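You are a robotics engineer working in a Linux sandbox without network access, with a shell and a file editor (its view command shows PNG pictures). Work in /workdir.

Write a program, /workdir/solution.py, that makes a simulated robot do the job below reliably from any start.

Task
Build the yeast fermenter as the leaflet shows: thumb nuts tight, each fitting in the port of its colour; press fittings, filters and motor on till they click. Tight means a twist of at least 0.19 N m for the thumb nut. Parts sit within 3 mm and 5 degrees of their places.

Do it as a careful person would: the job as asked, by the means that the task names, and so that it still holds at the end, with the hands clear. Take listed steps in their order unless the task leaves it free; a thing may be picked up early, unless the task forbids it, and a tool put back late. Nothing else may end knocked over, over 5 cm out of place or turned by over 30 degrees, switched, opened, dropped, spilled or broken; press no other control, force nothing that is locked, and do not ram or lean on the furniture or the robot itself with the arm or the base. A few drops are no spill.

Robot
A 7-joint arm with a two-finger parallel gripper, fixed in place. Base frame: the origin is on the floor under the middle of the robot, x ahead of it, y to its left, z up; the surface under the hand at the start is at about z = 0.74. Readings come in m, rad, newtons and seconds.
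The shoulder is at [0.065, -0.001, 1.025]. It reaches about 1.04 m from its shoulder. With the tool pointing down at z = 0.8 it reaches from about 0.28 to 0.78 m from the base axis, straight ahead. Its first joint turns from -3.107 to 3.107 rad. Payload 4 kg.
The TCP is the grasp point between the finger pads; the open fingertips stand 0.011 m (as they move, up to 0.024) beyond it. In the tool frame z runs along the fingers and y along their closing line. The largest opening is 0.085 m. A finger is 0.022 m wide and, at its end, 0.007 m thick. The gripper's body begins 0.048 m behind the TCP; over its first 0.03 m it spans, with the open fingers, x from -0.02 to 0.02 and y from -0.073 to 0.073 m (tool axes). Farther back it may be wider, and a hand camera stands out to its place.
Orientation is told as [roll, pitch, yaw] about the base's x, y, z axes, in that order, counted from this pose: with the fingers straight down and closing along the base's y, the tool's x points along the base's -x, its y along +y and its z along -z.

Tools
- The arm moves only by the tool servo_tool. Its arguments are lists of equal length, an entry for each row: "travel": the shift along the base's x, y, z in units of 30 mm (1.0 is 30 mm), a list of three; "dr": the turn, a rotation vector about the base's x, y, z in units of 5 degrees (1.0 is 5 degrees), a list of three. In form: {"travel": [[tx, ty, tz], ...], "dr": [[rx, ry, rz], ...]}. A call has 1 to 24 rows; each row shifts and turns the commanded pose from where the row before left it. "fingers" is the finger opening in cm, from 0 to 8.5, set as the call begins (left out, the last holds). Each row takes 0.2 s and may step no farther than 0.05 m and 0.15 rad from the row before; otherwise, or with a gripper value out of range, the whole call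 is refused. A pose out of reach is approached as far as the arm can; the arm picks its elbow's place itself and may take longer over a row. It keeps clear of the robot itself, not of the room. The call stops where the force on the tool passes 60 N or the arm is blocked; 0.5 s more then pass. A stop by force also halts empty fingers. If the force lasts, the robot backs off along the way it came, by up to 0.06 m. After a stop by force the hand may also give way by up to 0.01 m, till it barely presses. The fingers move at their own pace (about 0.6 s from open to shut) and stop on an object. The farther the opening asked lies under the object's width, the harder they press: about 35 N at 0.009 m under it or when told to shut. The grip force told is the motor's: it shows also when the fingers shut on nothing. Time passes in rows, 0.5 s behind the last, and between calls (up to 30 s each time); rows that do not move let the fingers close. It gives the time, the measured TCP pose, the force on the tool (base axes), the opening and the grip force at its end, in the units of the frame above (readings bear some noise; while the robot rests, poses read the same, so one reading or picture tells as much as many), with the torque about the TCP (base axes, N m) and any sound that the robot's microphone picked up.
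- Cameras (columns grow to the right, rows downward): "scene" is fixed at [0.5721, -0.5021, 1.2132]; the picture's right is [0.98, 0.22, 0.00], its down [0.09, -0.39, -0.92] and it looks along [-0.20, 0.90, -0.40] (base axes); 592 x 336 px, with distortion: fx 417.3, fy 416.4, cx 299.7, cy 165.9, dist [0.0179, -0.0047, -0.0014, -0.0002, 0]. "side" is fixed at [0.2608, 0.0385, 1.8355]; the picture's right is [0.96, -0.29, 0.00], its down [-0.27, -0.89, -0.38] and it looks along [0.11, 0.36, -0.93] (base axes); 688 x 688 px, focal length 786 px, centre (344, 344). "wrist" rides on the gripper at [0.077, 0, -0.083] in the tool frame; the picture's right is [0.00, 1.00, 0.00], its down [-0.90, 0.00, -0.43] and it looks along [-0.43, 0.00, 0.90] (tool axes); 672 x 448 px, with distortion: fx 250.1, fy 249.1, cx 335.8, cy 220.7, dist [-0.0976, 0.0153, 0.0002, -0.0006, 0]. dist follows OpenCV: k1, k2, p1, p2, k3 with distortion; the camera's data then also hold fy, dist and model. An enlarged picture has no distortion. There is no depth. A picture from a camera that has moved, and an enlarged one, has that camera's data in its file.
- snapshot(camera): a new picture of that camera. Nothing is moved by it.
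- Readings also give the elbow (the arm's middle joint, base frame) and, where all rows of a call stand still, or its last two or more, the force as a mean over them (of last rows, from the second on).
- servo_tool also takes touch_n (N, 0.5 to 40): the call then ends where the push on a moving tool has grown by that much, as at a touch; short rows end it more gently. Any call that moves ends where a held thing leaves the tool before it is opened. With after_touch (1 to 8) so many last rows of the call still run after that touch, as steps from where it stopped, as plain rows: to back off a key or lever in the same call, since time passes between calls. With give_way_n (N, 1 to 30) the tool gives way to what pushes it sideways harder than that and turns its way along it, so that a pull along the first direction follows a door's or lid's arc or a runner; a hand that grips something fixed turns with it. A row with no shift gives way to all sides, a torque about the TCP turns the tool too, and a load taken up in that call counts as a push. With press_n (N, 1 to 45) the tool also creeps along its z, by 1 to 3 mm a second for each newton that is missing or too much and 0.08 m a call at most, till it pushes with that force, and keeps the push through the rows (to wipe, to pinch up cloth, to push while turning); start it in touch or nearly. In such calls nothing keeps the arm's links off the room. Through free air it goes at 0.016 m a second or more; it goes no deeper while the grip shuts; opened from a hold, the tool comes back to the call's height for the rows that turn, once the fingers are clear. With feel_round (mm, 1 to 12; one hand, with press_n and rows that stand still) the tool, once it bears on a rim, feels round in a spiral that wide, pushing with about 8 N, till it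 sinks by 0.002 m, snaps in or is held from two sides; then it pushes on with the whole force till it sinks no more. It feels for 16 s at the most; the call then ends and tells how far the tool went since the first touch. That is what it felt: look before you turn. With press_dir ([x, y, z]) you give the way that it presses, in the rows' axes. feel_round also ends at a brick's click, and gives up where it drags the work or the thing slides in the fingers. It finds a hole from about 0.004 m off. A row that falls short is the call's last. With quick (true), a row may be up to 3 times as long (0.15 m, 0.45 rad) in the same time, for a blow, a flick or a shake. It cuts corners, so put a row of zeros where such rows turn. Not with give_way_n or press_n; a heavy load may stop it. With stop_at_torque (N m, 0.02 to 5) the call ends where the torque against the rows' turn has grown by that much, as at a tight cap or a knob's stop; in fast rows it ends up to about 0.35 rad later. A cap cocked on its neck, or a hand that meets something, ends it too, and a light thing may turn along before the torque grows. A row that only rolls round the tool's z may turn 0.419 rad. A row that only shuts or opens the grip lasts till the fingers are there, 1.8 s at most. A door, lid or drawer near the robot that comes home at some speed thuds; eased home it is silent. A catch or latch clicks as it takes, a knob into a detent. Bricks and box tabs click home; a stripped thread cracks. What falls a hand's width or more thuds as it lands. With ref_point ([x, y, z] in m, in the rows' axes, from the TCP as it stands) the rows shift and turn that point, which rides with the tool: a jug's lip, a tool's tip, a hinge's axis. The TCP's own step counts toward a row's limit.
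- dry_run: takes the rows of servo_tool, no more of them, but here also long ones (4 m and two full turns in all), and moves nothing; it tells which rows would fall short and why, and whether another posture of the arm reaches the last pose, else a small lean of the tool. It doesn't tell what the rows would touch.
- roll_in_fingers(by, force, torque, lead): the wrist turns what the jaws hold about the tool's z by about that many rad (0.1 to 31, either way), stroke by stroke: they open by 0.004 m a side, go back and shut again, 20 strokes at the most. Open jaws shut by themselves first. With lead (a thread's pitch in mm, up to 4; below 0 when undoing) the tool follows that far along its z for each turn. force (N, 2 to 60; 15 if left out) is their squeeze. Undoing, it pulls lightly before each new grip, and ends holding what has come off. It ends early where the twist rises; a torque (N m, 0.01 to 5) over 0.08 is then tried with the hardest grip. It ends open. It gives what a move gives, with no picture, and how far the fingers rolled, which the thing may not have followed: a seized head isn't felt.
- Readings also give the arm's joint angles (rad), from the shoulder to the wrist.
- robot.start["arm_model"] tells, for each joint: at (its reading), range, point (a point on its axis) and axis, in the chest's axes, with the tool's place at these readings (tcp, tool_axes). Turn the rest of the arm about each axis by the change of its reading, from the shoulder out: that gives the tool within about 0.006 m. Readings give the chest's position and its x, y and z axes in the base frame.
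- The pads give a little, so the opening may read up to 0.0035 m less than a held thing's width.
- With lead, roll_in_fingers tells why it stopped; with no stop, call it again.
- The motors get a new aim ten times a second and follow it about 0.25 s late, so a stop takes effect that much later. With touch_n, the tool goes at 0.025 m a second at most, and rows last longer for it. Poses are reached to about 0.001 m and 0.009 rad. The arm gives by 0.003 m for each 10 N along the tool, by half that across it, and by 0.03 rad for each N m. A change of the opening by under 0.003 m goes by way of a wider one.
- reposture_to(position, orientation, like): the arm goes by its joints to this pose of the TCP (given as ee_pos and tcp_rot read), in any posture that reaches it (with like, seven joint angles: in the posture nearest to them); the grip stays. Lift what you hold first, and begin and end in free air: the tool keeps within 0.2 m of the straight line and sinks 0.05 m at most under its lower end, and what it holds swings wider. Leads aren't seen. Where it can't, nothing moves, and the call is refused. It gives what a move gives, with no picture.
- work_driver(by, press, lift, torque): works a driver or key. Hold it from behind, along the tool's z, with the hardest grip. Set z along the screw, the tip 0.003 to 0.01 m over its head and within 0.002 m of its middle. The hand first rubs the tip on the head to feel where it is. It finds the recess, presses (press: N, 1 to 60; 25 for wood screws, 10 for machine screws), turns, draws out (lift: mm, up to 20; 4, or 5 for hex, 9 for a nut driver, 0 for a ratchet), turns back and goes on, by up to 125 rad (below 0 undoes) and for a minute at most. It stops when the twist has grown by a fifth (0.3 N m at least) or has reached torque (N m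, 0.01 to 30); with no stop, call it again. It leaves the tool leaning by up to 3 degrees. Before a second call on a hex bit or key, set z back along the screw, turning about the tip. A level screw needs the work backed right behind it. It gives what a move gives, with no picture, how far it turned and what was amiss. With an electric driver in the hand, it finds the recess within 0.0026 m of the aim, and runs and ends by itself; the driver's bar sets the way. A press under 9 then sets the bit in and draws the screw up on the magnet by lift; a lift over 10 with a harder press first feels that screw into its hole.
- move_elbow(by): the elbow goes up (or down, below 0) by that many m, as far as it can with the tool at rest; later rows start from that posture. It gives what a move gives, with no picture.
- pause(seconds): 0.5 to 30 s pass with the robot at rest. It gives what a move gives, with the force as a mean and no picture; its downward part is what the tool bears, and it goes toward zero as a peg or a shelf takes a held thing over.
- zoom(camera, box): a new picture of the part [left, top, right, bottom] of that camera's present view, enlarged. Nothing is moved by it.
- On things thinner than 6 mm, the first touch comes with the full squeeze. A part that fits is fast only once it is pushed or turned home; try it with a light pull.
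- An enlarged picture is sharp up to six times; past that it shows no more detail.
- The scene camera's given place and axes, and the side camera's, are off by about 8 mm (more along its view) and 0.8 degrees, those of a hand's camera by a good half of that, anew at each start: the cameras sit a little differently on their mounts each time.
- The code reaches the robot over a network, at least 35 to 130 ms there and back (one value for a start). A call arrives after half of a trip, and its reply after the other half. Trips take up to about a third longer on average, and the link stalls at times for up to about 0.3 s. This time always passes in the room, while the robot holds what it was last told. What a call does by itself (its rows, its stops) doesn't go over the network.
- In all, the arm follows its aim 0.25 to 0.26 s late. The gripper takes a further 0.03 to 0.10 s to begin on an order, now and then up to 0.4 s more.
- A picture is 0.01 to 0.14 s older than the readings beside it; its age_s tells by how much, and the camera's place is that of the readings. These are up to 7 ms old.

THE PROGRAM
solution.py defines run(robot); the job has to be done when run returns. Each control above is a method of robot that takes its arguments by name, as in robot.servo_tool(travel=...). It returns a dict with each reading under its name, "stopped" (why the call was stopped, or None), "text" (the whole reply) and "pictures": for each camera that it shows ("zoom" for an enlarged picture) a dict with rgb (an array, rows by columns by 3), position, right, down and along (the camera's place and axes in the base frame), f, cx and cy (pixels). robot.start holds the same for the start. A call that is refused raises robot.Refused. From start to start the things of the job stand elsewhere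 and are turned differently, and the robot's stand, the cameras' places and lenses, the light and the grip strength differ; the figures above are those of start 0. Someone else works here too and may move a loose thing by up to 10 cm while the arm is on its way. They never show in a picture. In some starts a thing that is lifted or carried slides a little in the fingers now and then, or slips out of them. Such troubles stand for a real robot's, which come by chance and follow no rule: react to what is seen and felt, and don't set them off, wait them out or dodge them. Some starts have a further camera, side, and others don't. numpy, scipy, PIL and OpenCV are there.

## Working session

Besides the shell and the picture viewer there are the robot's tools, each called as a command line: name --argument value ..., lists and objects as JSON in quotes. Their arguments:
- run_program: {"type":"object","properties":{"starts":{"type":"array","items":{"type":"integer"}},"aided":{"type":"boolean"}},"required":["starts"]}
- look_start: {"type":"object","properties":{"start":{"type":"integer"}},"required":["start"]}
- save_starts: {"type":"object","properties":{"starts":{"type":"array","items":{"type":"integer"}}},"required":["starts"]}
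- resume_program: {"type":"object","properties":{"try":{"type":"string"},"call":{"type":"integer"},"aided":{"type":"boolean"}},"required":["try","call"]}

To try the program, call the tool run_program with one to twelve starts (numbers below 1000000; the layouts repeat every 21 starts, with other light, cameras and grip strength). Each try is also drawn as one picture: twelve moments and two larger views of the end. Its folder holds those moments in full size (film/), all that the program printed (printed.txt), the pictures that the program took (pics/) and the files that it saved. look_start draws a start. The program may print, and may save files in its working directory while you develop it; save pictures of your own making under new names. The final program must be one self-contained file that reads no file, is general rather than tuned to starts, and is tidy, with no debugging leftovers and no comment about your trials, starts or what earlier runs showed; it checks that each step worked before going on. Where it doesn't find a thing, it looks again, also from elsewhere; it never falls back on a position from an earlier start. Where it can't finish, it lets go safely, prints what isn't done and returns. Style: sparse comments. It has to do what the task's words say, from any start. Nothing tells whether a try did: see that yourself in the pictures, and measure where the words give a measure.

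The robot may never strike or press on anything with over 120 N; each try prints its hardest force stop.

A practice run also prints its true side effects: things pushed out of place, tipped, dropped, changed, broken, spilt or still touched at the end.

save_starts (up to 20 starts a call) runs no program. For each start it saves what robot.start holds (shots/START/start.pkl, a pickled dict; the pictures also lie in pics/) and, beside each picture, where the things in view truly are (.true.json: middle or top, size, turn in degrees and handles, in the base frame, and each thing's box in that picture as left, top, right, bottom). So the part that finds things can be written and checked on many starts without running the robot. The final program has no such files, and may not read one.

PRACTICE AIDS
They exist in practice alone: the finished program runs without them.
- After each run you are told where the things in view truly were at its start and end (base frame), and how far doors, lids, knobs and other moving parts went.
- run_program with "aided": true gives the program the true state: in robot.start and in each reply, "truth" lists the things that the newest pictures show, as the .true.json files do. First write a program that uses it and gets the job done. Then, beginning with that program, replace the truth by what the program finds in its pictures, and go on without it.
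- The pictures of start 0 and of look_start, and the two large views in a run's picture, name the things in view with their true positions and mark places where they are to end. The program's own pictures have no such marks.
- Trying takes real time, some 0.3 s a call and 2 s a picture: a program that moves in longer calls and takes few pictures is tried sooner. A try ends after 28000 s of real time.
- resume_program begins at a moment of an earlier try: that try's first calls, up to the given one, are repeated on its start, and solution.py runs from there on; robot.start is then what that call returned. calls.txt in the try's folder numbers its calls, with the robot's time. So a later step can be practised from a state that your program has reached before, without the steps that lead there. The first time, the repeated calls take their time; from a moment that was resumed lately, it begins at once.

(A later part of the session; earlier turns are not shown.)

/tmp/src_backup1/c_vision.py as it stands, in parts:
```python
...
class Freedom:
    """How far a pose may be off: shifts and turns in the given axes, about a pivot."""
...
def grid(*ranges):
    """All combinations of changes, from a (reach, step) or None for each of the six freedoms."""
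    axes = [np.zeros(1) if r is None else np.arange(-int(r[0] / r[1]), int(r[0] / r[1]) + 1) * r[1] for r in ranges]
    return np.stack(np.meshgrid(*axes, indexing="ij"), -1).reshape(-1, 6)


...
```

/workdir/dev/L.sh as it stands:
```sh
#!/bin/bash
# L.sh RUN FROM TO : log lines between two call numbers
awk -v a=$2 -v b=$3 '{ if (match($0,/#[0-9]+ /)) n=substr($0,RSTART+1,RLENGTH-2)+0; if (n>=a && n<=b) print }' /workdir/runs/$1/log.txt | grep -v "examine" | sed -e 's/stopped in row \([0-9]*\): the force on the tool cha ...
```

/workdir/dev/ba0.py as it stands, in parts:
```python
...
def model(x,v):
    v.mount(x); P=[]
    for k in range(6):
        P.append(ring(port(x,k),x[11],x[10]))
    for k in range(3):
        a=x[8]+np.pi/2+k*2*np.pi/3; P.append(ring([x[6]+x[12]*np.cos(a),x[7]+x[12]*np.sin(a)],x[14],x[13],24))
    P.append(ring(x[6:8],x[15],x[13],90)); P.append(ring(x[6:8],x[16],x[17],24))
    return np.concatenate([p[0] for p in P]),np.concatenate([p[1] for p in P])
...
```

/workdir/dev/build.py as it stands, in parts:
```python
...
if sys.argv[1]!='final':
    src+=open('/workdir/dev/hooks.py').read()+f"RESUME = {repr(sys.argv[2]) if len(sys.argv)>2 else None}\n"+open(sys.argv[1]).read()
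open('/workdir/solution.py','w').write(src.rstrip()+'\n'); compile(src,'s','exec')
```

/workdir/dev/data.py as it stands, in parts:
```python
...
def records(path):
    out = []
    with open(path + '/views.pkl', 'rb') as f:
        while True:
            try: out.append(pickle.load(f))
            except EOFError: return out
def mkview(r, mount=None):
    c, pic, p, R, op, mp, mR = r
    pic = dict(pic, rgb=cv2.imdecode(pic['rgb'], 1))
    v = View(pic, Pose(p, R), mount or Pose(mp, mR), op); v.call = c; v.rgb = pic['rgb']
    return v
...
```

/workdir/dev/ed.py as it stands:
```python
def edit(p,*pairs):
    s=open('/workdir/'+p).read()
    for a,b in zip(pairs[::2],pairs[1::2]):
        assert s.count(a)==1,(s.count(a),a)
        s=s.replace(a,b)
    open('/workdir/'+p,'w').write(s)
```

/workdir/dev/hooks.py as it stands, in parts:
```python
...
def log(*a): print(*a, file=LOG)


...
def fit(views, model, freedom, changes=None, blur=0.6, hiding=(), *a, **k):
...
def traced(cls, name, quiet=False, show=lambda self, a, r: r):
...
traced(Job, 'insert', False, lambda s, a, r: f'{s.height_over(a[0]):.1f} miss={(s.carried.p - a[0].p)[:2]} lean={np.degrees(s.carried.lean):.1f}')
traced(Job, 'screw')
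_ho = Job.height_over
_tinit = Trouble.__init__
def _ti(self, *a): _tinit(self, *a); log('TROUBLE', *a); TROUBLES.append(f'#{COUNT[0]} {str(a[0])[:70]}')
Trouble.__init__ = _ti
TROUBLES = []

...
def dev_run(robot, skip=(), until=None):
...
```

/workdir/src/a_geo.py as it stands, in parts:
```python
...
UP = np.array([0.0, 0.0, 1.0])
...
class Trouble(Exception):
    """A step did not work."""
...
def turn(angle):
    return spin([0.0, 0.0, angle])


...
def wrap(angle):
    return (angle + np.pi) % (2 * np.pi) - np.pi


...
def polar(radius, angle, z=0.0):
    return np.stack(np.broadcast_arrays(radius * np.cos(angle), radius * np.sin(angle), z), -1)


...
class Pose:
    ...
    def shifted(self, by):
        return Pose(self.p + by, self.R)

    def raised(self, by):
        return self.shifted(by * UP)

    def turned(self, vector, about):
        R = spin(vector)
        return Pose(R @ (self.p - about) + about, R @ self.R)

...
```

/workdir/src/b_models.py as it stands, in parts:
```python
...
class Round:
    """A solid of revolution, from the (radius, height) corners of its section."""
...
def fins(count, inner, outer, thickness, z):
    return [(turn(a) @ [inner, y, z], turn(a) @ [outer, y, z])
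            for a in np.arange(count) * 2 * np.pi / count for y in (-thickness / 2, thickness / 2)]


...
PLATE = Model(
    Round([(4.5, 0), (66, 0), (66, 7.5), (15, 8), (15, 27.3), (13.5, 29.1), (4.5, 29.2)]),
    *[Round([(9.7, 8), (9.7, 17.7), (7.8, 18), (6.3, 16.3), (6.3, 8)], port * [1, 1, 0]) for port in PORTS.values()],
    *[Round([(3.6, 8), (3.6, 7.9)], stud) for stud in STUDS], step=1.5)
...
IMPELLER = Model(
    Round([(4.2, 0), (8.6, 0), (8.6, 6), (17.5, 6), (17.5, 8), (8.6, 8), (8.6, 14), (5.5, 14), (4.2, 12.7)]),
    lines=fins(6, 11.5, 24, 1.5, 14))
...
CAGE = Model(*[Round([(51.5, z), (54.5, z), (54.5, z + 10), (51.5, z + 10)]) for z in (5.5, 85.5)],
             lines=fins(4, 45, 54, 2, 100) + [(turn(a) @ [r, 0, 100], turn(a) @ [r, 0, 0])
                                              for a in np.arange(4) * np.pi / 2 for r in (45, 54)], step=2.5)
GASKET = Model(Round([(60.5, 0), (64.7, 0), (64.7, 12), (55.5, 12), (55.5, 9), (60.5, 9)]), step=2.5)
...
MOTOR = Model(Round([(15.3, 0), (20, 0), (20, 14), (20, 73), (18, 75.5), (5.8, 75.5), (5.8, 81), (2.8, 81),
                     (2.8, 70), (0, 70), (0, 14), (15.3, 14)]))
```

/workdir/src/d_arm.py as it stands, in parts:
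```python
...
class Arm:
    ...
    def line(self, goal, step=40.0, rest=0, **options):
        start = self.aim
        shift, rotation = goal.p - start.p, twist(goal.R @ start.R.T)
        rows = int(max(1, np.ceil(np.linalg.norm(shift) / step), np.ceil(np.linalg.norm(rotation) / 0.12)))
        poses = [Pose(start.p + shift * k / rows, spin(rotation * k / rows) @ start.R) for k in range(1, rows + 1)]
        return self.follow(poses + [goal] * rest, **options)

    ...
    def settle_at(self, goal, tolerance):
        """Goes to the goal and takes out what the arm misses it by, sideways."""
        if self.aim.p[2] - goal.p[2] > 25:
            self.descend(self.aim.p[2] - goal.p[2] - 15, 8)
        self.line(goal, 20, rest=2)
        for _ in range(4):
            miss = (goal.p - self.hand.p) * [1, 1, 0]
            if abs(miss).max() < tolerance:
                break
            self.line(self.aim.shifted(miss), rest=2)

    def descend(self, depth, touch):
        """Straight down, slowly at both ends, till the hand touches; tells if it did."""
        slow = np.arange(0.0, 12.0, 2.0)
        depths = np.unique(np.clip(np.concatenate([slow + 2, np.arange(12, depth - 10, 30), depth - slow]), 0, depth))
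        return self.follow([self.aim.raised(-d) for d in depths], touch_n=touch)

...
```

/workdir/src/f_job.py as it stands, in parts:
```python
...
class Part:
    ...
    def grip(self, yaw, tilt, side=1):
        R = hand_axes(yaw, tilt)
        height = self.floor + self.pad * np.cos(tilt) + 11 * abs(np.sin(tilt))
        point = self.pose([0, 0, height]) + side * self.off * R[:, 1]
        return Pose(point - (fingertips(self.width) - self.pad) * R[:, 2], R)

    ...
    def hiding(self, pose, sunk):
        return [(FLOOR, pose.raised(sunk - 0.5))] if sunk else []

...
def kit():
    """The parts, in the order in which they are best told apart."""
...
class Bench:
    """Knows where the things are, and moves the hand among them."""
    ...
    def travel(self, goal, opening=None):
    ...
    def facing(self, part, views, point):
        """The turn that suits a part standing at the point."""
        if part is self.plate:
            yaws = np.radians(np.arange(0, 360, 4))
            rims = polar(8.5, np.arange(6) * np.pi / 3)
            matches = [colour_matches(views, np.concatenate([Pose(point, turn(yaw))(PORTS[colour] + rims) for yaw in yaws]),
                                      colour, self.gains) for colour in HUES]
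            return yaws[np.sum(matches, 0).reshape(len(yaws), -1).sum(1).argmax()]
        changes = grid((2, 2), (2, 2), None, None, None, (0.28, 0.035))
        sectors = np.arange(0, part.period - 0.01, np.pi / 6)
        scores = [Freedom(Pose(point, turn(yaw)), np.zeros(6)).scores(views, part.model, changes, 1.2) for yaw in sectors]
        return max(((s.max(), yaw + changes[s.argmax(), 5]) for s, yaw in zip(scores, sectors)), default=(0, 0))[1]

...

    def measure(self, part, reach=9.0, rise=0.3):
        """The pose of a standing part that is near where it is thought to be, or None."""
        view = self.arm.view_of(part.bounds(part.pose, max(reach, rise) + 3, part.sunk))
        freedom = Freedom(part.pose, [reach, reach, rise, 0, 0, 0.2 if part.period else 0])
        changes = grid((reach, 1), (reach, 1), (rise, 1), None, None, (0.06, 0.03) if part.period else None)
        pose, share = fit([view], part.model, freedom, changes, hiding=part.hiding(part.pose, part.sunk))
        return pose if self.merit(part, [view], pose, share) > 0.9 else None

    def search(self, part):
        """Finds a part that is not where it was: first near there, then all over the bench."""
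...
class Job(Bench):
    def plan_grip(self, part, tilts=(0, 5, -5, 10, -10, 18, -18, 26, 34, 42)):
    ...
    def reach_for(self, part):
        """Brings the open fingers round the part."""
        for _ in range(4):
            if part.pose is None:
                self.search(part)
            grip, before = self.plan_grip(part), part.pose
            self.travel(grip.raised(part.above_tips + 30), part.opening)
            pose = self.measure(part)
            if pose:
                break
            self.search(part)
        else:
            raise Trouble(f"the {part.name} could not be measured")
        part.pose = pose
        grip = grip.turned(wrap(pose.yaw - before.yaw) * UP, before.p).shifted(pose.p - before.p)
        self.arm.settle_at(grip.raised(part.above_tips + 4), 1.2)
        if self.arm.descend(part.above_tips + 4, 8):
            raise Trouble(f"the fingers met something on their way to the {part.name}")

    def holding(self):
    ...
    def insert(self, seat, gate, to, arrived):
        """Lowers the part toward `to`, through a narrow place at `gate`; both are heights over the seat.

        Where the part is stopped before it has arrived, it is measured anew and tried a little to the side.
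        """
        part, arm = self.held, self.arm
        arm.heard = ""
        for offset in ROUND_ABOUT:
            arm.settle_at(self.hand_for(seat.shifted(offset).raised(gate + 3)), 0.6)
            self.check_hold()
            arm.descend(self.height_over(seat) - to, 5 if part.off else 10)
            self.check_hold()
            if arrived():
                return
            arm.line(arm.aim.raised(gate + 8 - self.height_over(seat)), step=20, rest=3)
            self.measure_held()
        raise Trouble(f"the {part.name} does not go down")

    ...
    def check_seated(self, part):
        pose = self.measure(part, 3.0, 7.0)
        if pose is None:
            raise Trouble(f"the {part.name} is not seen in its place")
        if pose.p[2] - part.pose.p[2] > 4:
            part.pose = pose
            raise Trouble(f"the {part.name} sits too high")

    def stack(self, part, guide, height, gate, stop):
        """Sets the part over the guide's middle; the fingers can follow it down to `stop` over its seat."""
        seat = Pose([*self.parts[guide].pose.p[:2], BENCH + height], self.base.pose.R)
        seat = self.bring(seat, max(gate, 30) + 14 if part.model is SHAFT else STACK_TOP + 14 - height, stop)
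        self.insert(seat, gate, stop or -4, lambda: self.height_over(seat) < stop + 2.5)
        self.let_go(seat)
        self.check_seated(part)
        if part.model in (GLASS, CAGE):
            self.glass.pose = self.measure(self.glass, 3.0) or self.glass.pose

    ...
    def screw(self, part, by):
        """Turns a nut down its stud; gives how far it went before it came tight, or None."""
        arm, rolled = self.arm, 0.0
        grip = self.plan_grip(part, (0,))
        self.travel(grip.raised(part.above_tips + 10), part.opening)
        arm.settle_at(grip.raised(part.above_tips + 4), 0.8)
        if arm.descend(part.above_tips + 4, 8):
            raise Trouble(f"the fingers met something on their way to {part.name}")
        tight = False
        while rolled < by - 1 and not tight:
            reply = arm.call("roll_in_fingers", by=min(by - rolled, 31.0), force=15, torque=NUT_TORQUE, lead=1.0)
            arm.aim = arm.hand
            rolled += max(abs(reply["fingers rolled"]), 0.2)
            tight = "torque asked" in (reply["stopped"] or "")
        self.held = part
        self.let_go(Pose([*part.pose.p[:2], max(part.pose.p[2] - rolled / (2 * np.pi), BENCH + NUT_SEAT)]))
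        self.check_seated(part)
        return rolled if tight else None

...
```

View /workdir/dev/m1.png

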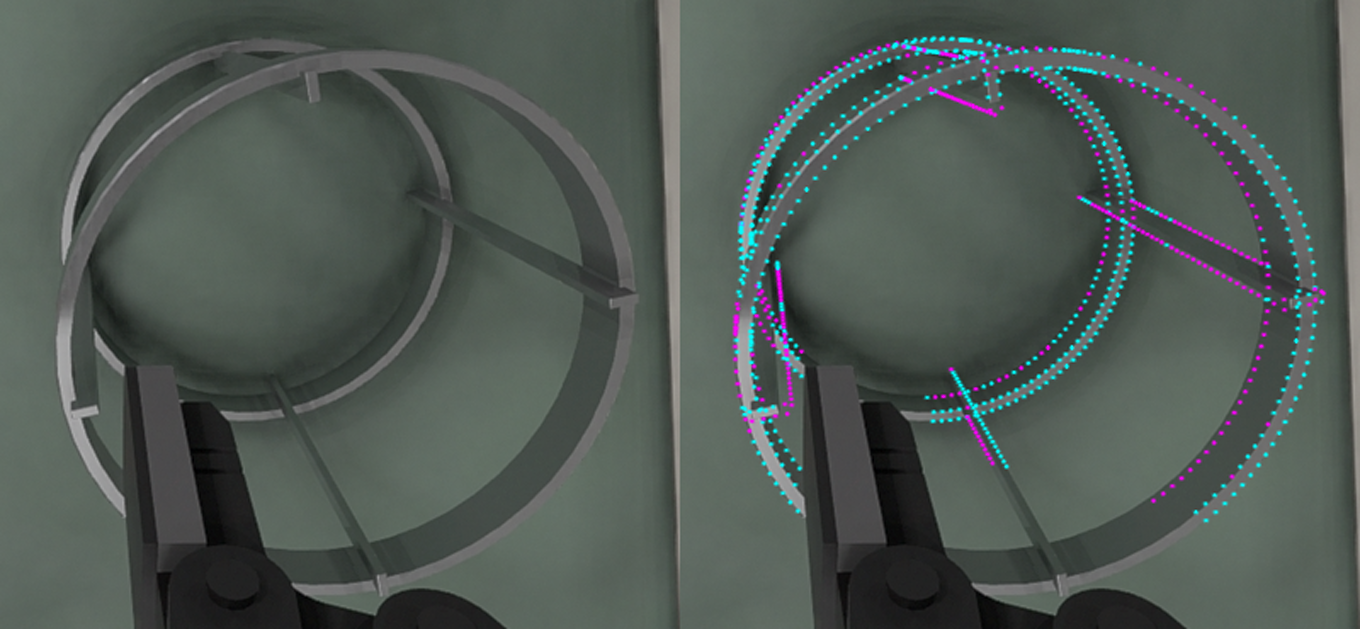

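```bash
cd /workdir && python3 - <<'E'
exec(open('dev/ed.py').read())
edit('src/b_models.py','''lines=fins(4, 45, 54, 2, 100) + [(turn(a) @ [r, 0, 100], turn(a) @ [r, 0, 0])
                                              for a in np.arange(4) * np.pi / 2 for r in (45, 54)], step=2.5)''',
'''lines=fins(4, 47, 53.5, 2, 100) + [(polar(r, a, 100), polar(r, a)) for a in np.arange(4) * np.pi / 2 for r in (47, 53)],
             step=2.5)''',
'(17.5, 6), (17.5, 8), (8.6, 8), (8.6, 14), (5.5, 14)','(17.7, 6), (17.7, 8), (8.7, 8), (8.7, 14), (5.6, 14)',
'Round([(4.2, 0), (8.6, 0), (8.6, 6),','Round([(4.2, 1.3), (5.6, 0), (8.7, 0), (8.7, 6),')
edit('src/f_job.py','''        changes = grid((2, 2), (2, 2), None, None, None, (0.28, 0.035))
        sectors = np.arange(0, part.period - 0.01, np.pi / 6)
''','''        changes = grid((2, 2), (2, 2), None, None, None, (0.1, 0.033))
        sectors = np.arange(0, part.period - 0.01, np.pi / 15)
''',
'''    def measure(self, part, reach=9.0, rise=0.3):''','''    def measure(self, part, reach=9.0, rise=0.0):''',
'''        freedom = Freedom(part.pose, [reach, reach, rise, 0, 0, 0.2 if part.period else 0])
        changes = grid((reach, 1), (reach, 1), (rise, 1), None, None, (0.06, 0.03) if part.period else None)
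        pose, share = fit([view], part.model, freedom, changes, hiding=part.hiding(part.pose, part.sunk))
''','''        spread, hiding = [reach, reach, rise, 0, 0, 0.2 if part.period else 0], part.hiding(part.pose, part.sunk)
        changes = grid((reach, 1), (reach, 1), (rise, 1), None, None, (0.06, 0.03) if part.period else None)
        pose, share = fit([view], part.model, Freedom(part.pose, spread), changes, hiding=hiding)
        if part.model.lines:
            pose = Pose(pose.p, turn(self.facing(part, [view], pose.p)))
            pose, share = fit([view], part.model, Freedom(pose, spread), hiding=hiding)
''',
'''            grip, before = self.plan_grip(part), part.pose
            self.travel(grip.raised(part.above_tips + 30), part.opening)
''','''            self.travel(self.plan_grip(part).raised(part.above_tips + 30), part.opening)
''',
'''        grip = grip.turned(wrap(pose.yaw - before.yaw) * UP, before.p).shifted(pose.p - before.p)
        self.arm.settle_at(grip.raised(part.above_tips + 4), 1.2)
        if self.arm.descend(part.above_tips + 4, 8):
            raise Trouble(f"the fingers met something on their way to the {part.name}")
''','''        self.enclose(part, self.plan_grip(part))

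    def enclose(self, part, grip):
        self.travel(grip.raised(part.above_tips + 4), part.opening)
        if self.arm.descend(part.above_tips + 4, 8):
            raise Trouble(f"the fingers met something on their way to the {part.name}")
''',
'''        grip = self.plan_grip(part, (0,))
        self.travel(grip.raised(part.above_tips + 10), part.opening)
        arm.settle_at(grip.raised(part.above_tips + 4), 0.8)
        if arm.descend(part.above_tips + 4, 8):
            raise Trouble(f"the fingers met something on their way to {part.name}")
''','''        self.enclose(part, self.plan_grip(part, (0,)))
''',
'< stop + 2.5)','< stop + 4)',
'raised(gate + 3)), 0.6)','raised(gate + 2.5)), 0.7 if part.off or part.model in (PLATE, MOTOR) else 1.2)',
'''        if pose.p[2] - part.pose.p[2] > 4:''','''        if pose.p[2] - part.pose.p[2] > 4.5:''')
edit('src/d_arm.py','self.line(self.aim.shifted(miss), rest=2)','self.line(self.aim.shifted(0.7 * miss), rest=2)')
edit('dev/hooks.py',"traced(Job, 'screw')\n_ho = Job.height_over\n","""traced(Job, 'screw')
_desc = Arm.descend
def _d(self, *a):
    r = _desc(self, *a)
    return r
""")
E
cat > dev/exp5.py <<'E'
def run(robot):
    dev_run(robot, skip=('tight',))
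E
cat > /tmp/t.py <<'E'
exec(open('/workdir/dev/data.py').read())
b=Bench.__new__(Bench); b.plate=None; parts=kit()
for run in ('016_start6','013_start2'):
  F=pickle.load(open(f'runs/{run}/fits.pkl','rb')); R={r[0]:r for r in records(f'runs/{run}')}
  for f in F:
    if f['model'] in('CAGE','IMPELLER') and f['who'] in ('measure','examine') and f['truth']:
        vs=[mkview(R[c[0]]) for c in f['views']]; pose=Pose(*f['pose']); part=parts['cage' if f['model']=='CAGE' else 'lower impeller']
        t0=time.time(); y=b.facing(part,vs,pose.p); dt=time.time()-t0
        p,sh=fit(vs,part.model,Freedom(Pose(pose.p,turn(y)),[3,3,3,0,0,.2]))
        t=min(f['truth'],key=lambda t:np.linalg.norm(np.array(t['centre'])*1000-pose([0,0,part.model.height/2])))
        P=np.degrees(part.period); print(f['model'],round(sh,2),round(np.degrees(p.yaw)%P,1),t['yaw']%P,p([0,0,part.model.height/2])-np.array(t['centre'])*1000,round(dt,2))
E
python3 /tmp/t.py; python3 dev/build.py dev/exp5.py
```

```text
IMPELLER 0.84 5.8 5.999999999999993 [-0.09  0.54  0.64] 0.11
IMPELLER 0.82 15.3 14.999999999999986 [0.53 0.72 1.33] 0.13
IMPELLER 0.95 5.7 5.999999999999993 [-0.36  0.75  1.91] 0.11
IMPELLER 0.85 59.6 0.0 [0.23 0.31 1.67] 0.13
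CAGE 0.72 43.2 43.0 [ 0.57 -0.54 -0.48] 0.28
CAGE 0.69 43.2 43.0 [-0.12 -0.57 -0.41] 0.28
CAGE 0.67 42.8 42.0 [ 0.1   0.45 -0.39] 0.28
CAGE 0.69 40.1 40.0 [-0.26 -0.24 -0.25] 0.26
CAGE 0.69 40.1 40.0 [ 0.59 -0.48 -0.08] 0.27
IMPELLER 0.83 14.9 14.999999999999993 [1.15 0.28 1.24] 0.11
IMPELLER 0.82 13.2 13.0 [-0.86 -0.23 -1.52] 0.11
IMPELLER 0.85 15.1 14.999999999999993 [ 1.09 -0.33  0.95] 0.11
IMPELLER 0.83 14.5 14.0 [-0.12 -0.56 -1.11] 0.12
CAGE 0.72 34.5 34.0 [-0.18 -0.27  0.18] 0.27
CAGE 0.55 46.3 47.0 [-0.98  0.16 -0.52] 0.27
```

run_program --starts '[1,3,5,7,9,11,13,14]' --aided true

```text
start 1: the program ran to its end; ended at 767 s after 380 calls; force stops 0; side effects: none; picture: runs/018_start1/film.png
truly, at the start (base frame, m): stirrer shaft middle [0.462, -0.113, 0.811], turned -69.0 degrees; impeller middle [0.358, -0.106, 0.755], turned -88.0 degrees; impeller middle [0.36, -0.186, 0.755], turned -88.0 degrees; spacer sleeve middle [0.362, -0.246, 0.762], turned -88.0 degrees; glass cylinder middle [0.585, 0.28, 0.8], turned -90.0 degrees; baffle cage middle [0.608, 0.469, 0.79], turned -13.0 degrees; rim gasket middle [0.353, 0.457, 0.746], turned 58.0 degrees; head plate middle [0.373, 0.261, 0.754], turned -86.0 degrees; thumb nut middle [0.306, 0.022, 0.748], turned 24.0 degrees; thumb nut middle [0.348, -0.028, 0.748], turned 156.0 degrees; thumb nut middle [0.361, 0.112, 0.748], turned -157.0 degrees; acidity probe middle [0.658, -0.188, 0.829], turned -112.0 degrees; oxygen probe middle [0.639, -0.234, 0.829], turned -112.0 degrees; temperature probe middle [0.621, -0.28, 0.829], turned -112.0 degrees; sparger tube middle [0.602, -0.327, 0.829], turned -112.0 degrees; condenser middle [0.481, -0.165, 0.792], turned -69.0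 degrees
truly, at the end (base frame, m): stirrer shaft middle [0.5, 0.06, 0.837], turned -40.0 degrees; impeller middle [0.5, 0.06, 0.853], turned -90.0 degrees; impeller middle [0.5, 0.06, 0.811], turned -30.0 degrees; spacer sleeve middle [0.5, 0.06, 0.832], turned 17.0 degrees; glass cylinder middle [0.5, 0.059, 0.822], turned -121.0 degrees; baffle cage middle [0.501, 0.059, 0.82], turned -1.0 degrees; rim gasket middle [0.501, 0.059, 0.879], turned 3.0 degrees; head plate middle [0.511, 0.059, 0.899], turned -90.0 degrees; thumb nut middle [0.468, -0.01, 0.907], turned 10.0 degrees; thumb nut middle [0.467, 0.13, 0.907], turned 110.0 degrees; thumb nut middle [0.577, 0.06, 0.907], turned 100.0 degrees; acidity probe middle [0.465, 0.079, 0.87], turned -112.0 degrees; oxygen probe middle [0.535, 0.039, 0.87], turned -155.0 degrees; temperature probe middle [0.534, 0.079, 0.87], turned -67.0 degrees; sparger tube middle [0.5, 0.099, 0.87], turned 40.0 degrees; condenser middle [0.5, 0.019, 0.923], turned -54.0 degrees
END 1387s cpu 134 ['#152 the arm stopped on its way: stopped in row 10: the held thing left the', '#182 the fingers met something on their way to the head plate']

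start 3: the program ran to its end; ended at 653 s after 343 calls; force stops 0; side effects: none; picture: runs/018_start3/film.png
truly, at the start (base frame, m): stirrer shaft middle [0.461, 0.245, 0.811], turned -46.0 degrees; impeller middle [0.35, 0.211, 0.755], turned -56.0 degrees; impeller middle [0.395, 0.145, 0.755], turned -56.0 degrees; spacer sleeve middle [0.429, 0.096, 0.762], turned -56.0 degrees; glass cylinder middle [0.239, 0.625, 0.8], turned -123.0 degrees; baffle cage middle [0.07, 0.691, 0.79], turned -122.0 degrees; rim gasket middle [-0.093, 0.596, 0.746], turned 88.0 degrees; head plate middle [0.122, 0.504, 0.754], turned -45.0 degrees; thumb nut middle [0.293, 0.285, 0.748], turned 146.0 degrees; thumb nut middle [0.189, 0.375, 0.748], turned -175.0 degrees; thumb nut middle [0.111, 0.355, 0.748], turned -134.0 degrees; acidity probe middle [0.562, 0.348, 0.829], turned -45.0 degrees; oxygen probe middle [0.598, 0.312, 0.829], turned -45.0 degrees; temperature probe middle [0.633, 0.277, 0.829], turned -45.0 degrees; sparger tube middle [0.669, 0.242, 0.829], turned -45.0 degrees; condenser middle [0.499, 0.206, 0.792], turned -46.0 degrees
truly, at the end (base frame, m): stirrer shaft middle [0.347, 0.431, 0.837], turned -15.0 degrees; impeller middle [0.346, 0.431, 0.853], turned -45.0 degrees; impeller middle [0.346, 0.431, 0.811], turned 16.0 degrees; spacer sleeve middle [0.346, 0.431, 0.832], turned 61.0 degrees; glass cylinder middle [0.346, 0.431, 0.822], turned -153.0 degrees; baffle cage middle [-0.082, 0.621, 0.793], turned -59.0 degrees; rim gasket middle [-0.101, 0.593, 0.746], turned 88.0 degrees; head plate middle [0.122, 0.504, 0.754], turned -45.0 degrees; thumb nut middle [0.293, 0.285, 0.748], turned 146.0 degrees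; thumb nut middle [0.189, 0.375, 0.748], turned -175.0 degrees; thumb nut middle [0.111, 0.355, 0.748], turned -134.0 degrees; acidity probe middle [0.562, 0.348, 0.829], turned -45.0 degrees; oxygen probe middle [0.598, 0.312, 0.829], turned -45.0 degrees; temperature probe middle [0.633, 0.277, 0.829], turned -45.0 degrees; sparger tube middle [0.669, 0.242, 0.829], turned -45.0 degrees; condenser middle [0.499, 0.206, 0.792], turned -46.0 degrees
GAVE UP at cage 1185s cpu 211 ['#127 the arm stopped on its way: stopped in row 10: the held thing left the', '#196 the cage could not be measured', '#251 the cage could not be measured', '#304 the cage could not be measured', '#343 the fingers missed the cage']

start 5: the program ran to its end; ended at 833 s after 497 calls; force stops 0; side effects: ferm block is still touched; picture: runs/018_start5/film.png
truly, at the start (base frame, m): stirrer shaft middle [0.479, -0.315, 0.811], turned -93.0 degrees; impeller middle [0.376, -0.275, 0.755], turned -89.0 degrees; impeller middle [0.378, -0.355, 0.755], turned -89.0 degrees; spacer sleeve middle [0.379, -0.415, 0.762], turned -89.0 degrees; glass cylinder middle [0.573, 0.094, 0.8], turned 77.0 degrees; baffle cage middle [0.579, 0.269, 0.79], turned 66.0 degrees; rim gasket middle [0.395, 0.332, 0.746], turned -32.0 degrees; head plate middle [0.368, 0.131, 0.754], turned -98.0 degrees; thumb nut middle [0.303, -0.04, 0.748], turned -101.0 degrees; thumb nut middle [0.285, -0.355, 0.748], turned -56.0 degrees; thumb nut middle [0.331, -0.144, 0.748], turned -2.0 degrees; acidity probe middle [0.58, -0.289, 0.829], turned -85.0 degrees; oxygen probe middle [0.584, -0.339, 0.829], turned -85.0 degrees; temperature probe middle [0.588, -0.389, 0.829], turned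 -85.0 degrees; sparger tube middle [0.593, -0.439, 0.829], turned -85.0 degrees; condenser middle [0.476, -0.37, 0.792], turned -93.0 degrees
truly, at the end (base frame, m): stirrer shaft middle [0.5, -0.09, 0.837], turned -77.0 degrees; impeller middle [0.5, -0.09, 0.853], turned -29.0 degrees; impeller middle [0.5, -0.09, 0.811], turned -29.0 degrees; spacer sleeve middle [0.5, -0.09, 0.832], turned -12.0 degrees; glass cylinder middle [0.501, -0.089, 0.822], turned 61.0 degrees; baffle cage middle [0.5, -0.091, 0.82], turned 90.0 degrees; rim gasket middle [0.501, -0.091, 0.879], turned -76.0 degrees; head plate middle [0.512, -0.089, 0.899], turned -90.0 degrees; thumb nut middle [0.467, -0.16, 0.907], turned -85.0 degrees; thumb nut middle [0.467, -0.02, 0.907], turned 5.0 degrees; thumb nut middle [0.577, -0.09, 0.907], turned 21.0 degrees; acidity probe middle [0.466, -0.069, 0.87], turned -70.0 degrees; oxygen probe middle [0.535, -0.109, 0.87], turned -117.0 degrees; temperature probe middle [0.535, -0.069, 0.87], turned -55.0 degrees; sparger tube middle [0.592, -0.439, 0.829], turned -85.0 degrees; condenser middle [0.476, -0.37, 0.792], turned -93.0 degrees
GAVE UP at plug 1619s cpu 143 ['#183 the gasket does not go down', '#222 the gasket does not go down', '#297 the head plate does not go down', '#335 the head plate does not go down', '#377 the head plate does not go down']

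start 7: the program ran to its end; ended at 1136 s after 715 calls; force stops 0; side effects: ferm filter blue is still touched; picture: runs/018_start7/film.png
truly, at the start (base frame, m): stirrer shaft middle [0.154, -0.52, 0.811], turned -127.0 degrees; impeller middle [0.092, -0.407, 0.755], turned -127.0 degrees; impeller middle [0.044, -0.471, 0.755], turned -127.0 degrees; spacer sleeve middle [0.007, -0.519, 0.762], turned -127.0 degrees; glass cylinder middle [0.523, -0.293, 0.8], turned -128.0 degrees; baffle cage middle [0.675, -0.131, 0.79], turned -11.0 degrees; rim gasket middle [0.518, 0.021, 0.746], turned 105.0 degrees; head plate middle [0.375, -0.132, 0.754], turned -144.0 degrees; thumb nut middle [0.397, -0.5, 0.748], turned 169.0 degrees; thumb nut middle [0.255, -0.272, 0.748], turned 107.0 degrees; thumb nut middle [-0.115, -0.508, 0.748], turned -177.0 degrees; acidity probe middle [0.258, -0.57, 0.829], turned -101.0 degrees; oxygen probe middle [0.249, -0.619, 0.829], turned -101.0 degrees; temperature probe middle [0.239, -0.668, 0.829], turned -101.0 degrees; sparger tube middle [0.229, -0.717, 0.829], turned -101.0 degrees; condenser middle [0.121, -0.563, 0.792], turned -127.0 degrees
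truly, at the end (base frame, m): stirrer shaft middle [0.326, -0.382, 0.837], turned -112.0 degrees; impeller middle [0.326, -0.381, 0.853], turned -75.0 degrees; impeller middle [0.326, -0.382, 0.811], turned -76.0 degrees; spacer sleeve middle [0.326, -0.382, 0.832], turned -76.0 degrees; glass cylinder middle [0.326, -0.382, 0.822], turned -143.0 degrees; baffle cage middle [0.326, -0.382, 0.82], turned 45.0 degrees; rim gasket middle [0.325, -0.381, 0.879], turned 55.0 degrees; head plate middle [0.334, -0.39, 0.899], turned -135.0 degrees; thumb nut middle [0.38, -0.436, 0.907], turned 158.0 degrees; thumb nut middle [0.352, -0.309, 0.907], turned 156.0 degrees; thumb nut middle [0.253, -0.408, 0.907], turned -112.0 degrees; acidity probe middle [0.316, -0.343, 0.87], turned -87.0 degrees; oxygen probe middle [0.337, -0.42, 0.87], turned -131.0 degrees; temperature probe middle [0.365, -0.392, 0.87], turned -71.0 degrees; sparger tube middle [0.355, -0.354, 0.87], turned -87.0 degrees; condenser middle [0.298, -0.41, 0.923], turned -82.0 degrees
GAVE UP at blue filter 2133s cpu 187 ['#200 the head plate does not go down', '#241 the head plate does not go down', '#279 the head plate does not go down', '#465 the arm stopped on its way: stopped in row 19: the held thing left the', '#524 the blue filter is nowhere to be seen']

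start 9: the program ran to its end; ended at 650 s after 404 calls; force stops 0; side effects: ferm head is still touched; picture: runs/018_start9/film.png
truly, at the start (base frame, m): stirrer shaft middle [0.457, -0.134, 0.811], turned -97.0 degrees; impeller middle [0.365, -0.115, 0.755], turned -90.0 degrees; impeller middle [0.365, -0.195, 0.755], turned -90.0 degrees; spacer sleeve middle [0.365, -0.255, 0.762], turned -90.0 degrees; glass cylinder middle [0.603, 0.269, 0.8], turned 55.0 degrees; baffle cage middle [0.511, 0.471, 0.79], turned 64.0 degrees; rim gasket middle [0.345, 0.438, 0.746], turned -91.0 degrees; head plate middle [0.403, 0.255, 0.754], turned -92.0 degrees; thumb nut middle [0.274, 0.19, 0.748], turned -44.0 degrees; thumb nut middle [0.365, 0.05, 0.748], turned -53.0 degrees; thumb nut middle [0.373, -0.013, 0.748], turned -105.0 degrees; acidity probe middle [0.581, -0.096, 0.829], turned -62.0 degrees; oxygen probe middle [0.605, -0.14, 0.829], turned -62.0 degrees; temperature probe middle [0.629, -0.184, 0.829], turned -62.0 degrees; sparger tube middle [0.653, -0.228, 0.829], turned -62.0 degrees; condenser middle [0.45, -0.188, 0.792], turned -97.0 degrees
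truly, at the end (base frame, m): stirrer shaft middle [0.5, 0.06, 0.837], turned -67.0 degrees; impeller middle [0.5, 0.06, 0.853], turned -90.0 degrees; impeller middle [0.499, 0.06, 0.811], turned -31.0 degrees; spacer sleeve middle [0.499, 0.06, 0.832], turned 14.0 degrees; glass cylinder middle [0.5, 0.059, 0.822], turned 28.0 degrees; baffle cage middle [0.5, 0.059, 0.82], turned 88.0 degrees; rim gasket middle [0.498, 0.06, 0.879], turned -151.0 degrees; head plate middle [0.511, 0.06, 0.926], turned -85.0 degrees; thumb nut middle [0.274, 0.19, 0.748], turned -44.0 degrees; thumb nut middle [0.365, 0.05, 0.748], turned -53.0 degrees; thumb nut middle [0.373, -0.013, 0.748], turned -105.0 degrees; acidity probe middle [0.581, -0.096, 0.829], turned -62.0 degrees; oxygen probe middle [0.605, -0.14, 0.829], turned -62.0 degrees; temperature probe middle [0.629, -0.184, 0.829], turned -62.0 degrees; sparger tube middle [0.653, -0.228, 0.829], turned -62.0 degrees; condenser middle [0.45, -0.188, 0.792], turned -97.0 degrees
GAVE UP at head plate 1327s cpu 131 ['#158 the arm stopped on its way: stopped in row 9: the held thing left the ', '#218 the arm stopped on its way: stopped in row 7: the held thing left the ', '#273 the head plate does not go down', '#320 the head plate does not go down', '#363 the head plate does not go down']

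start 11: the program ran to its end; ended at 877 s after 471 calls; force stops 0; side effects: none; picture: runs/018_start11/film.png
truly, at the start (base frame, m): stirrer shaft middle [0.602, 0.245, 0.811], turned -40.0 degrees; impeller middle [0.509, 0.182, 0.755], turned -49.0 degrees; impeller middle [0.562, 0.122, 0.755], turned -49.0 degrees; spacer sleeve middle [0.602, 0.077, 0.762], turned -49.0 degrees; glass cylinder middle [0.367, 0.582, 0.8], turned 46.0 degrees; baffle cage middle [0.223, 0.675, 0.79], turned 42.0 degrees; rim gasket middle [0.061, 0.561, 0.746], turned 111.0 degrees; head plate middle [0.224, 0.45, 0.754], turned -45.0 degrees; thumb nut middle [0.4, 0.248, 0.748], turned -107.0 degrees; thumb nut middle [0.328, 0.272, 0.748], turned -93.0 degrees; thumb nut middle [0.293, 0.329, 0.748], turned 76.0 degrees; acidity probe middle [0.692, 0.315, 0.829], turned -28.0 degrees; oxygen probe middle [0.737, 0.291, 0.829], turned -28.0 degrees; temperature probe middle [0.781, 0.268, 0.829], turned -28.0 degrees; sparger tube middle [0.825, 0.245, 0.829], turned -28.0 degrees; condenser middle [0.645, 0.21, 0.792], turned -40.0 degrees
truly, at the end (base frame, m): stirrer shaft middle [0.452, 0.396, 0.837], turned -25.0 degrees; impeller middle [0.452, 0.396, 0.811], turned 15.0 degrees; impeller middle [0.453, 0.396, 0.853], turned 15.0 degrees; spacer sleeve middle [0.453, 0.396, 0.832], turned 32.0 degrees; glass cylinder middle [0.453, 0.396, 0.822], turned 33.0 degrees; baffle cage middle [0.453, 0.397, 0.82], turned -46.0 degrees; rim gasket middle [0.453, 0.396, 0.879], turned 65.0 degrees; head plate middle [0.461, 0.403, 0.899], turned -45.0 degrees; thumb nut middle [0.38, 0.422, 0.907], turned -69.0 degrees; thumb nut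 middle [0.479, 0.323, 0.907], turned -117.0 degrees; thumb nut middle [0.507, 0.45, 0.907], turned 67.0 degrees; acidity probe middle [0.414, 0.385, 0.87], turned -28.0 degrees; oxygen probe middle [0.491, 0.405, 0.87], turned -58.0 degrees; temperature probe middle [0.463, 0.434, 0.87], turned 2.0 degrees; sparger tube middle [0.425, 0.424, 0.87], turned 67.0 degrees; condenser middle [0.481, 0.367, 0.923], turned -10.0 degrees
END 1742s cpu 164 ['#179 the arm stopped on its way: stopped in row 9: the held thing left the ', '#186 the head plate has left the fingers', '#240 the head plate does not go down', '#276 the head plate does not go down']

start 13: the program ran to its end; ended at 752 s after 366 calls; force stops 0; side effects: none; picture: runs/018_start13/film.png
truly, at the start (base frame, m): stirrer shaft middle [0.495, 0.296, 0.811], turned -41.0 degrees; impeller middle [0.365, 0.236, 0.755], turned -48.0 degrees; impeller middle [0.418, 0.176, 0.755], turned -48.0 degrees; spacer sleeve middle [0.458, 0.131, 0.762], turned -48.0 degrees; glass cylinder middle [0.304, 0.644, 0.8], turned -44.0 degrees; baffle cage middle [0.218, 0.761, 0.79], turned -37.0 degrees; rim gasket middle [0.026, 0.683, 0.746], turned 29.0 degrees; head plate middle [0.184, 0.506, 0.754], turned -63.0 degrees; thumb nut middle [0.259, 0.296, 0.748], turned 140.0 degrees; thumb nut middle [0.25, 0.357, 0.748], turned -143.0 degrees; thumb nut middle [0.553, 0.537, 0.748], turned 126.0 degrees; acidity probe middle [0.653, 0.302, 0.829], turned -44.0 degrees; oxygen probe middle [0.689, 0.267, 0.829], turned -44.0 degrees; temperature probe middle [0.725, 0.233, 0.829], turned -44.0 degrees; sparger tube middle [0.761, 0.198, 0.829], turned -44.0 degrees; condenser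 middle [0.536, 0.259, 0.792], turned -41.0 degrees
truly, at the end (base frame, m): stirrer shaft middle [0.417, 0.431, 0.837], turned -27.0 degrees; impeller middle [0.417, 0.431, 0.853], turned -45.0 degrees; impeller middle [0.417, 0.432, 0.811], turned 15.0 degrees; spacer sleeve middle [0.417, 0.431, 0.832], turned 38.0 degrees; glass cylinder middle [0.418, 0.431, 0.822], turned -57.0 degrees; baffle cage middle [0.418, 0.433, 0.82], turned -136.0 degrees; rim gasket middle [0.418, 0.431, 0.879], turned -16.0 degrees; head plate middle [0.425, 0.44, 0.899], turned -45.0 degrees; thumb nut middle [0.444, 0.359, 0.907], turned 124.0 degrees; thumb nut middle [0.472, 0.486, 0.907], turned -157.0 degrees; thumb nut middle [0.345, 0.458, 0.907], turned 139.0 degrees; acidity probe middle [0.379, 0.421, 0.87], turned -44.0 degrees; oxygen probe middle [0.456, 0.442, 0.87], turned -89.0 degrees; temperature probe middle [0.427, 0.47, 0.87], turned -12.0 degrees; sparger tube middle [0.389, 0.459, 0.87], turned -27.0 degrees; condenser middle [0.446, 0.403, 0.923], turned -26.0 degrees
END 1480s cpu 125 []

start 14: the program ran to its end; ended at 403 s after 260 calls; force stops 0; side effects: ferm spacer on the floor; picture: runs/018_start14/film.png
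truly, at the start (base frame, m): stirrer shaft middle [0.514, -0.182, 0.811], turned -78.0 degrees; impeller middle [0.363, -0.231, 0.755], turned -76.0 degrees; impeller middle [0.382, -0.309, 0.755], turned -76.0 degrees; spacer sleeve middle [0.396, -0.367, 0.762], turned -76.0 degrees; glass cylinder middle [0.55, 0.191, 0.8], turned 98.0 degrees; baffle cage middle [0.569, 0.394, 0.79], turned -40.0 degrees; rim gasket middle [0.389, 0.434, 0.746], turned 114.0 degrees; head plate middle [0.374, 0.238, 0.754], turned -98.0 degrees; thumb nut middle [0.376, -0.108, 0.748], turned 60.0 degrees; thumb nut middle [0.638, -0.046, 0.748], turned -120.0 degrees; thumb nut middle [0.282, -0.039, 0.748], turned -143.0 degrees; acidity probe middle [0.706, -0.139, 0.829], turned -108.0 degrees; oxygen probe middle [0.691, -0.186, 0.829], turned -108.0 degrees; temperature probe middle [0.675, -0.234, 0.829], turned -108.0 degrees; sparger tube middle [0.659, -0.281, 0.829], turned -108.0 degrees; condenser middle [0.525, -0.236, 0.792], turned -78.0 degrees
truly, at the end (base frame, m): stirrer shaft middle [0.5, 0.01, 0.837], turned -63.0 degrees; impeller middle [0.5, 0.01, 0.811], turned -30.0 degrees; impeller middle [0.383, -0.309, 0.755], turned -76.0 degrees; spacer sleeve middle [0.168, -0.267, 0.007], turned -25.0 degrees; glass cylinder middle [0.55, 0.191, 0.8], turned 98.0 degrees; baffle cage middle [0.569, 0.394, 0.79], turned -40.0 degrees; rim gasket middle [0.389, 0.434, 0.746], turned 114.0 degrees; head plate middle [0.374, 0.238, 0.754], turned -98.0 degrees; thumb nut middle [0.376, -0.108, 0.748], turned 60.0 degrees; thumb nut middle [0.638, -0.046, 0.748], turned -120.0 degrees; thumb nut middle [0.282, -0.039, 0.748], turned -143.0 degrees; acidity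 probe middle [0.706, -0.139, 0.829], turned -108.0 degrees; oxygen probe middle [0.691, -0.186, 0.829], turned -108.0 degrees; temperature probe middle [0.675, -0.234, 0.829], turned -108.0 degrees; sparger tube middle [0.659, -0.281, 0.829], turned -108.0 degrees; condenser middle [0.525, -0.235, 0.792], turned -78.0 degrees
GAVE UP at spacer 826s cpu 126 ['#82 the arm stopped on its way: stopped in row 13: the held thing left the', '#151 the spacer could not be measured', '#192 the spacer could not be measured', '#227 the spacer could not be measured', '#260 the spacer could not be measured']
```

```bash
cd /workdir && cat > dev/slips.py <<'E'
import sys,re,glob,pickle,numpy as np
for d in sorted(glob.glob(f'/workdir/runs/{sys.argv[1]}_*')):
    L=open(d+'/log.txt').read().split('\n'); step=None
    for i,l in enumerate(L):
        if l.startswith('=='): step=l[3:]
        if 'held thing left' in l and l.startswith('  #'):
            calls=[x for x in L[max(0,i-8):i+1] if x.startswith('  #')]
            print(d.split('/')[-1],step)
            for x in calls[-3:]: print('   ',re.sub(r' T=\[.*?\]| j3,7=\S+','',x)[:int(sys.argv[2]) if len(sys.argv)>2 else 250])
E
python3 dev/slips.py 018
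```

```text
018_start1 145 gasket
      #150 t=323/666 servo1 {'fingers': 0.0} p=[301.2, 486.2, 767.4] F=[-0.21, -0.13, -0.18] w=10.1/42  
      #151 t=324/667 servo1  p=[302.3, 486.3, 781.3] F=[-0.2, 0.1, -0.9] w=10.1/42  
      #152 t=326/672 servo24  p=[328.3, 445.1, 952.8] F=[2.8, -1.0, 0.0] w=0.1/34 stopped in row 10: the held thing left the tool; the commanded pose is now the measured on 
018_start11 172 head plate
      #177 t=360/793 servo1 {'fingers': 0.0} p=[216.2, 441.4, 774.5] F=[-0.48, 0.08, 0.27] w=28.7/21  
      #178 t=361/796 servo1  p=[216.0, 441.0, 789.7] F=[-1.3, -1.1, -3.9] w=27.7/22  
      #179 t=364/800 servo19  p=[255.5, 432.7, 958.0] F=[6.1, -2.3, 0.7] w=0.0/18 stopped in row 9: the held thing left the tool; the commanded pose is now the measured one ['heard: thud']
018_start11 172 head plate
      #185 t=375/815 servo1 {'fingers': 0.0} p=[218.6, 442.2, 774.8] F=[0.04, 0.46, 0.68] w=29.0/22  
      #186 t=376/817 servo1  p=[217.6, 443.4, 792.9] F=[0.6, 1.4, 1.9] w=9.3/3  
      #187 t=377/819 servo3  p=[219.1, 444.3, 808.3] F=[0.5, 1.5, 1.5] w=0.0/17 stopped in row 3: the held thing left the tool; the commanded pose is now the measured one 
018_start14 75 spacer
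      #80 t=176/453 servo1 {'fingers': 0.0} p=[397.0, -364.3, 775.5] F=[-0.35, -0.02, -0.02] w=15.7/42  
      #81 t=177/454 servo1  p=[397.7, -364.8, 790.7] F=[0.1, -0.1, -0.1] w=15.7/42  
      #82 t=181/460 servo23  p=[438.2, -212.6, 948.9] F=[1.1, 2.1, -0.9] w=0.0/34 stopped in row 13: the held thing left the tool; the commanded pose is now the measured on ['heard: thud, thud']
018_start3 120 cage
      #125 t=274/618 servo1 {'fingers': 0.0} p=[18.6, 677.5, 849.9] F=[0.23, -0.15, 0.05] w=1.1/33  
      #126 t=275/620 servo1  p=[18.4, 677.1, 864.2] F=[-0.3, 1.0, -1.7] w=1.1/33  
      #127 t=278/626 servo24  p=[61.7, 651.3, 1033.5] F=[2.6, -0.7, -0.2] w=0.0/32 stopped in row 10: the held thing left the tool; the commanded pose is now the measured on 
018_start7 458 blue filter
      #463 t=866/1642 servo1 {'fingers': 0.0} p=[-17.0, -553.3, 783.0] F=[0.16, -0.16, -0.01] w=29.8/29  
      #464 t=867/1643 servo1  p=[-17.3, -553.5, 799.1] F=[0.5, -0.1, 0.6] w=29.8/29  
      #465 t=872/1650 servo24  p=[237.9, -414.1, 1049.5] F=[4.7, 2.1, 0.1] w=0.1/17 stopped in row 19: the held thing left the tool; the commanded pose is now the measured on ['heard: thud, thud']
018_start9 151 gasket
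      #156 t=319/671 servo1 {'fingers': 0.0} p=[293.5, 468.6, 766.7] F=[0.32, 0.07, -0.05] w=8.9/42  
      #157 t=320/672 servo1  p=[293.0, 468.7, 782.2] F=[-0.2, -0.6, 0.1] w=8.9/42  
      #158 t=323/677 servo24  p=[314.0, 436.0, 950.2] F=[3.6, -1.1, 0.5] w=0.0/34 stopped in row 9: the held thing left the tool; the commanded pose is now the measured one 
018_start9 211 head plate
      #216 t=408/825 servo1 {'fingers': 0.0} p=[391.7, 257.7, 775.6] F=[0.49, -0.77, 0.69] w=28.6/42  
      #217 t=409/826 servo1  p=[391.0, 258.1, 789.5] F=[0.3, -0.3, -3.7] w=28.1/42  
      #218 t=412/830 servo19  p=[390.4, 258.2, 944.6] F=[0.0, 0.7, 0.5] w=0.0/33 stopped in row 7: the held thing left the tool; the commanded pose is now the measured one 
```

```bash
cd /workdir && cat > dev/widths.py <<'E'
import sys,re,glob
for d in sorted(glob.glob(f'/workdir/runs/{sys.argv[1]}_*')):
    step=None; out={}
    for l in open(d+'/log.txt'):
        if l.startswith('=='): step=' '.join(l.split()[2:])
        m=re.search(r'w=([\d.]+)/(\d+)',l)
        if m and int(m[2])>2:
            o=out.setdefault(step,[])
            if not o or abs(float(m[1])-o[-1])>0.35: o.append(float(m[1]))
            f=m[2]
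    print(d.split('_')[-1],f,' '.join(f"{k[:9]}:{'>'.join(map(str,v[:7]))}" for k,v in out.items() if k and any(k.startswith(x) for x in sys.argv[2:])))
E
python3 dev/widths.py 018 glass cage gasket head; echo; python3 dev/widths.py 018 shaft lower spacer upper nut yellow green red plug cond sparg orange blue motor; for a in "1 151 160" "9 157 162" "9 217 222" "11 178 192"; do set -- $a; echo "-- $1"; dev/L.sh 018_start$1 $(($2-4)) $3 | grep "fit@\|find\|TROUBLE\|heard" | cut -c1-150; done
```

```text
start1 42 glass:3.8 cage:4.0 gasket:10.1>0.1>10.1>9.6>10.0 head plat:28.9
start11 22 glass:3.9>2.7 cage:1.0 gasket:10.2 head plat:28.7>27.7>0.0>29.0>9.3>0.0>28.8
start13 37 glass:3.0 cage:4.1 gasket:9.3 head plat:28.7
start14 34 
start3 32 glass:5.0 cage:1.1>0.0
start5 37 glass:4.4 cage:1.3 gasket:8.4 head plat:28.8>27.6
start7 17 glass:4.0 cage:3.8 gasket:9.2>8.4 head plat:29.0>27.8
start9 42 glass:4.9 cage:3.8 gasket:8.9>0.0>9.3 head plat:28.6>28.1>0.0>28.9>28.0>27.5

start1 42 shaft:7.9 lower imp:48.0 spacer:16.3 upper imp:48.0 nut 1:25.6 nut 2:25.5 nut 3:25.9 yellow pr:17.8 green pro:18.4 red probe:17.9 plug:18.2 condenser:21.8 sparger:18.2 orange fi:29.6 blue filt:30.5>29.8 motor:40.1
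start11 22 shaft:8.0 lower imp:47.9 spacer:15.9 upper imp:48.0 nut 1:24.8>23.9 nut 2:25.3>23.9 nut 3:25.1>24.6 yellow pr:18.3 green pro:18.1 red probe:17.9 plug:18.0 condenser:21.3 sparger:18.2 orange fi:29.1 blue filt:29.8 motor:40.0
start13 37 shaft:7.9 lower imp:47.7 spacer:16.0 upper imp:48.2 nut 1:24.1 nut 2:25.4 nut 3:25.5 yellow pr:17.9 green pro:18.4 red probe:18.6 plug:18.3 condenser:22.0 sparger:17.8 orange fi:29.1 blue filt:29.6 motor:39.9
start14 34 shaft:7.9 lower imp:48.2 spacer:15.7>0.0
start3 32 shaft:7.9 lower imp:47.9 spacer:16.2 upper imp:47.9
start5 37 shaft:7.7 lower imp:48.1 spacer:16.1 upper imp:48.1 nut 1:24.4>24.0 nut 2:25.7 nut 3:25.9>25.5 yellow pr:18.0 green pro:18.1 red probe:18.1
start7 17 shaft:8.1 lower imp:48.1 spacer:15.5 upper imp:48.1 nut 1:24.1 nut 2:25.3>24.1 nut 3:24.0 yellow pr:18.4 green pro:18.2 red probe:18.5 plug:17.9 condenser:21.4 sparger:18.1 orange fi:30.3 blue filt:29.8>0.1
start9 42 shaft:8.2 lower imp:48.1 spacer:16.1 upper imp:48.0
-- 1
TROUBLE the arm stopped on its way: stopped in row 10: the held thing left the tool; the commanded pose is now the measured one
  fit@155 measure GASKET 0.05 at=[344.19 465.14 740.  ] d=[-9.33  8.35  0.  ] r=[0. 0. 0.] err=[ 39.19 -27.86   0.  ] ttilt=0
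 find gasket (True,(array([304.52,493.66,740.  ]),0))
-- 9
TROUBLE the arm stopped on its way: stopped in row 9: the held thing left the tool; the commanded pose is now the measured one
  fit@161 measure GASKET 0.03 at=[350.4  429.56 740.  ] d=[ 5.16 -8.48  0.  ] r=[0. 0. 0.] err=[ 69.4  -42.44   0.  ] ttilt=0
-- 9
TROUBLE the arm stopped on its way: stopped in row 7: the held thing left the tool; the commanded pose is now the measured one
  fit@221 measure PLATE 0.45 at=[391.06 257.17 740.  ] d=[-0.88  1.62  0.  ] r=[0.   0.   4.32] err=[ 0.35 -1.41  0.6 ] ttilt=0
-- 11
TROUBLE the arm stopped on its way: stopped in row 9: the held thing left the tool; the commanded pose is now the measured one
  fit@182 measure PLATE 0.80 at=[218.37 442.25 740.  ] d=[2.34 0.73 0.  ] r=[0.   0.   5.85] err=[ 0.5  -0.99  0.6 ] ttilt=0
TROUBLE the head plate has left the fingers
  fit@189 measure PLATE 0.48 at=[219.61 441.17 740.  ] d=[ 1.24 -1.07  0.  ] r=[0.   0.   3.75] err=[ 1.15 -1.62  0.6 ] ttilt=0
```

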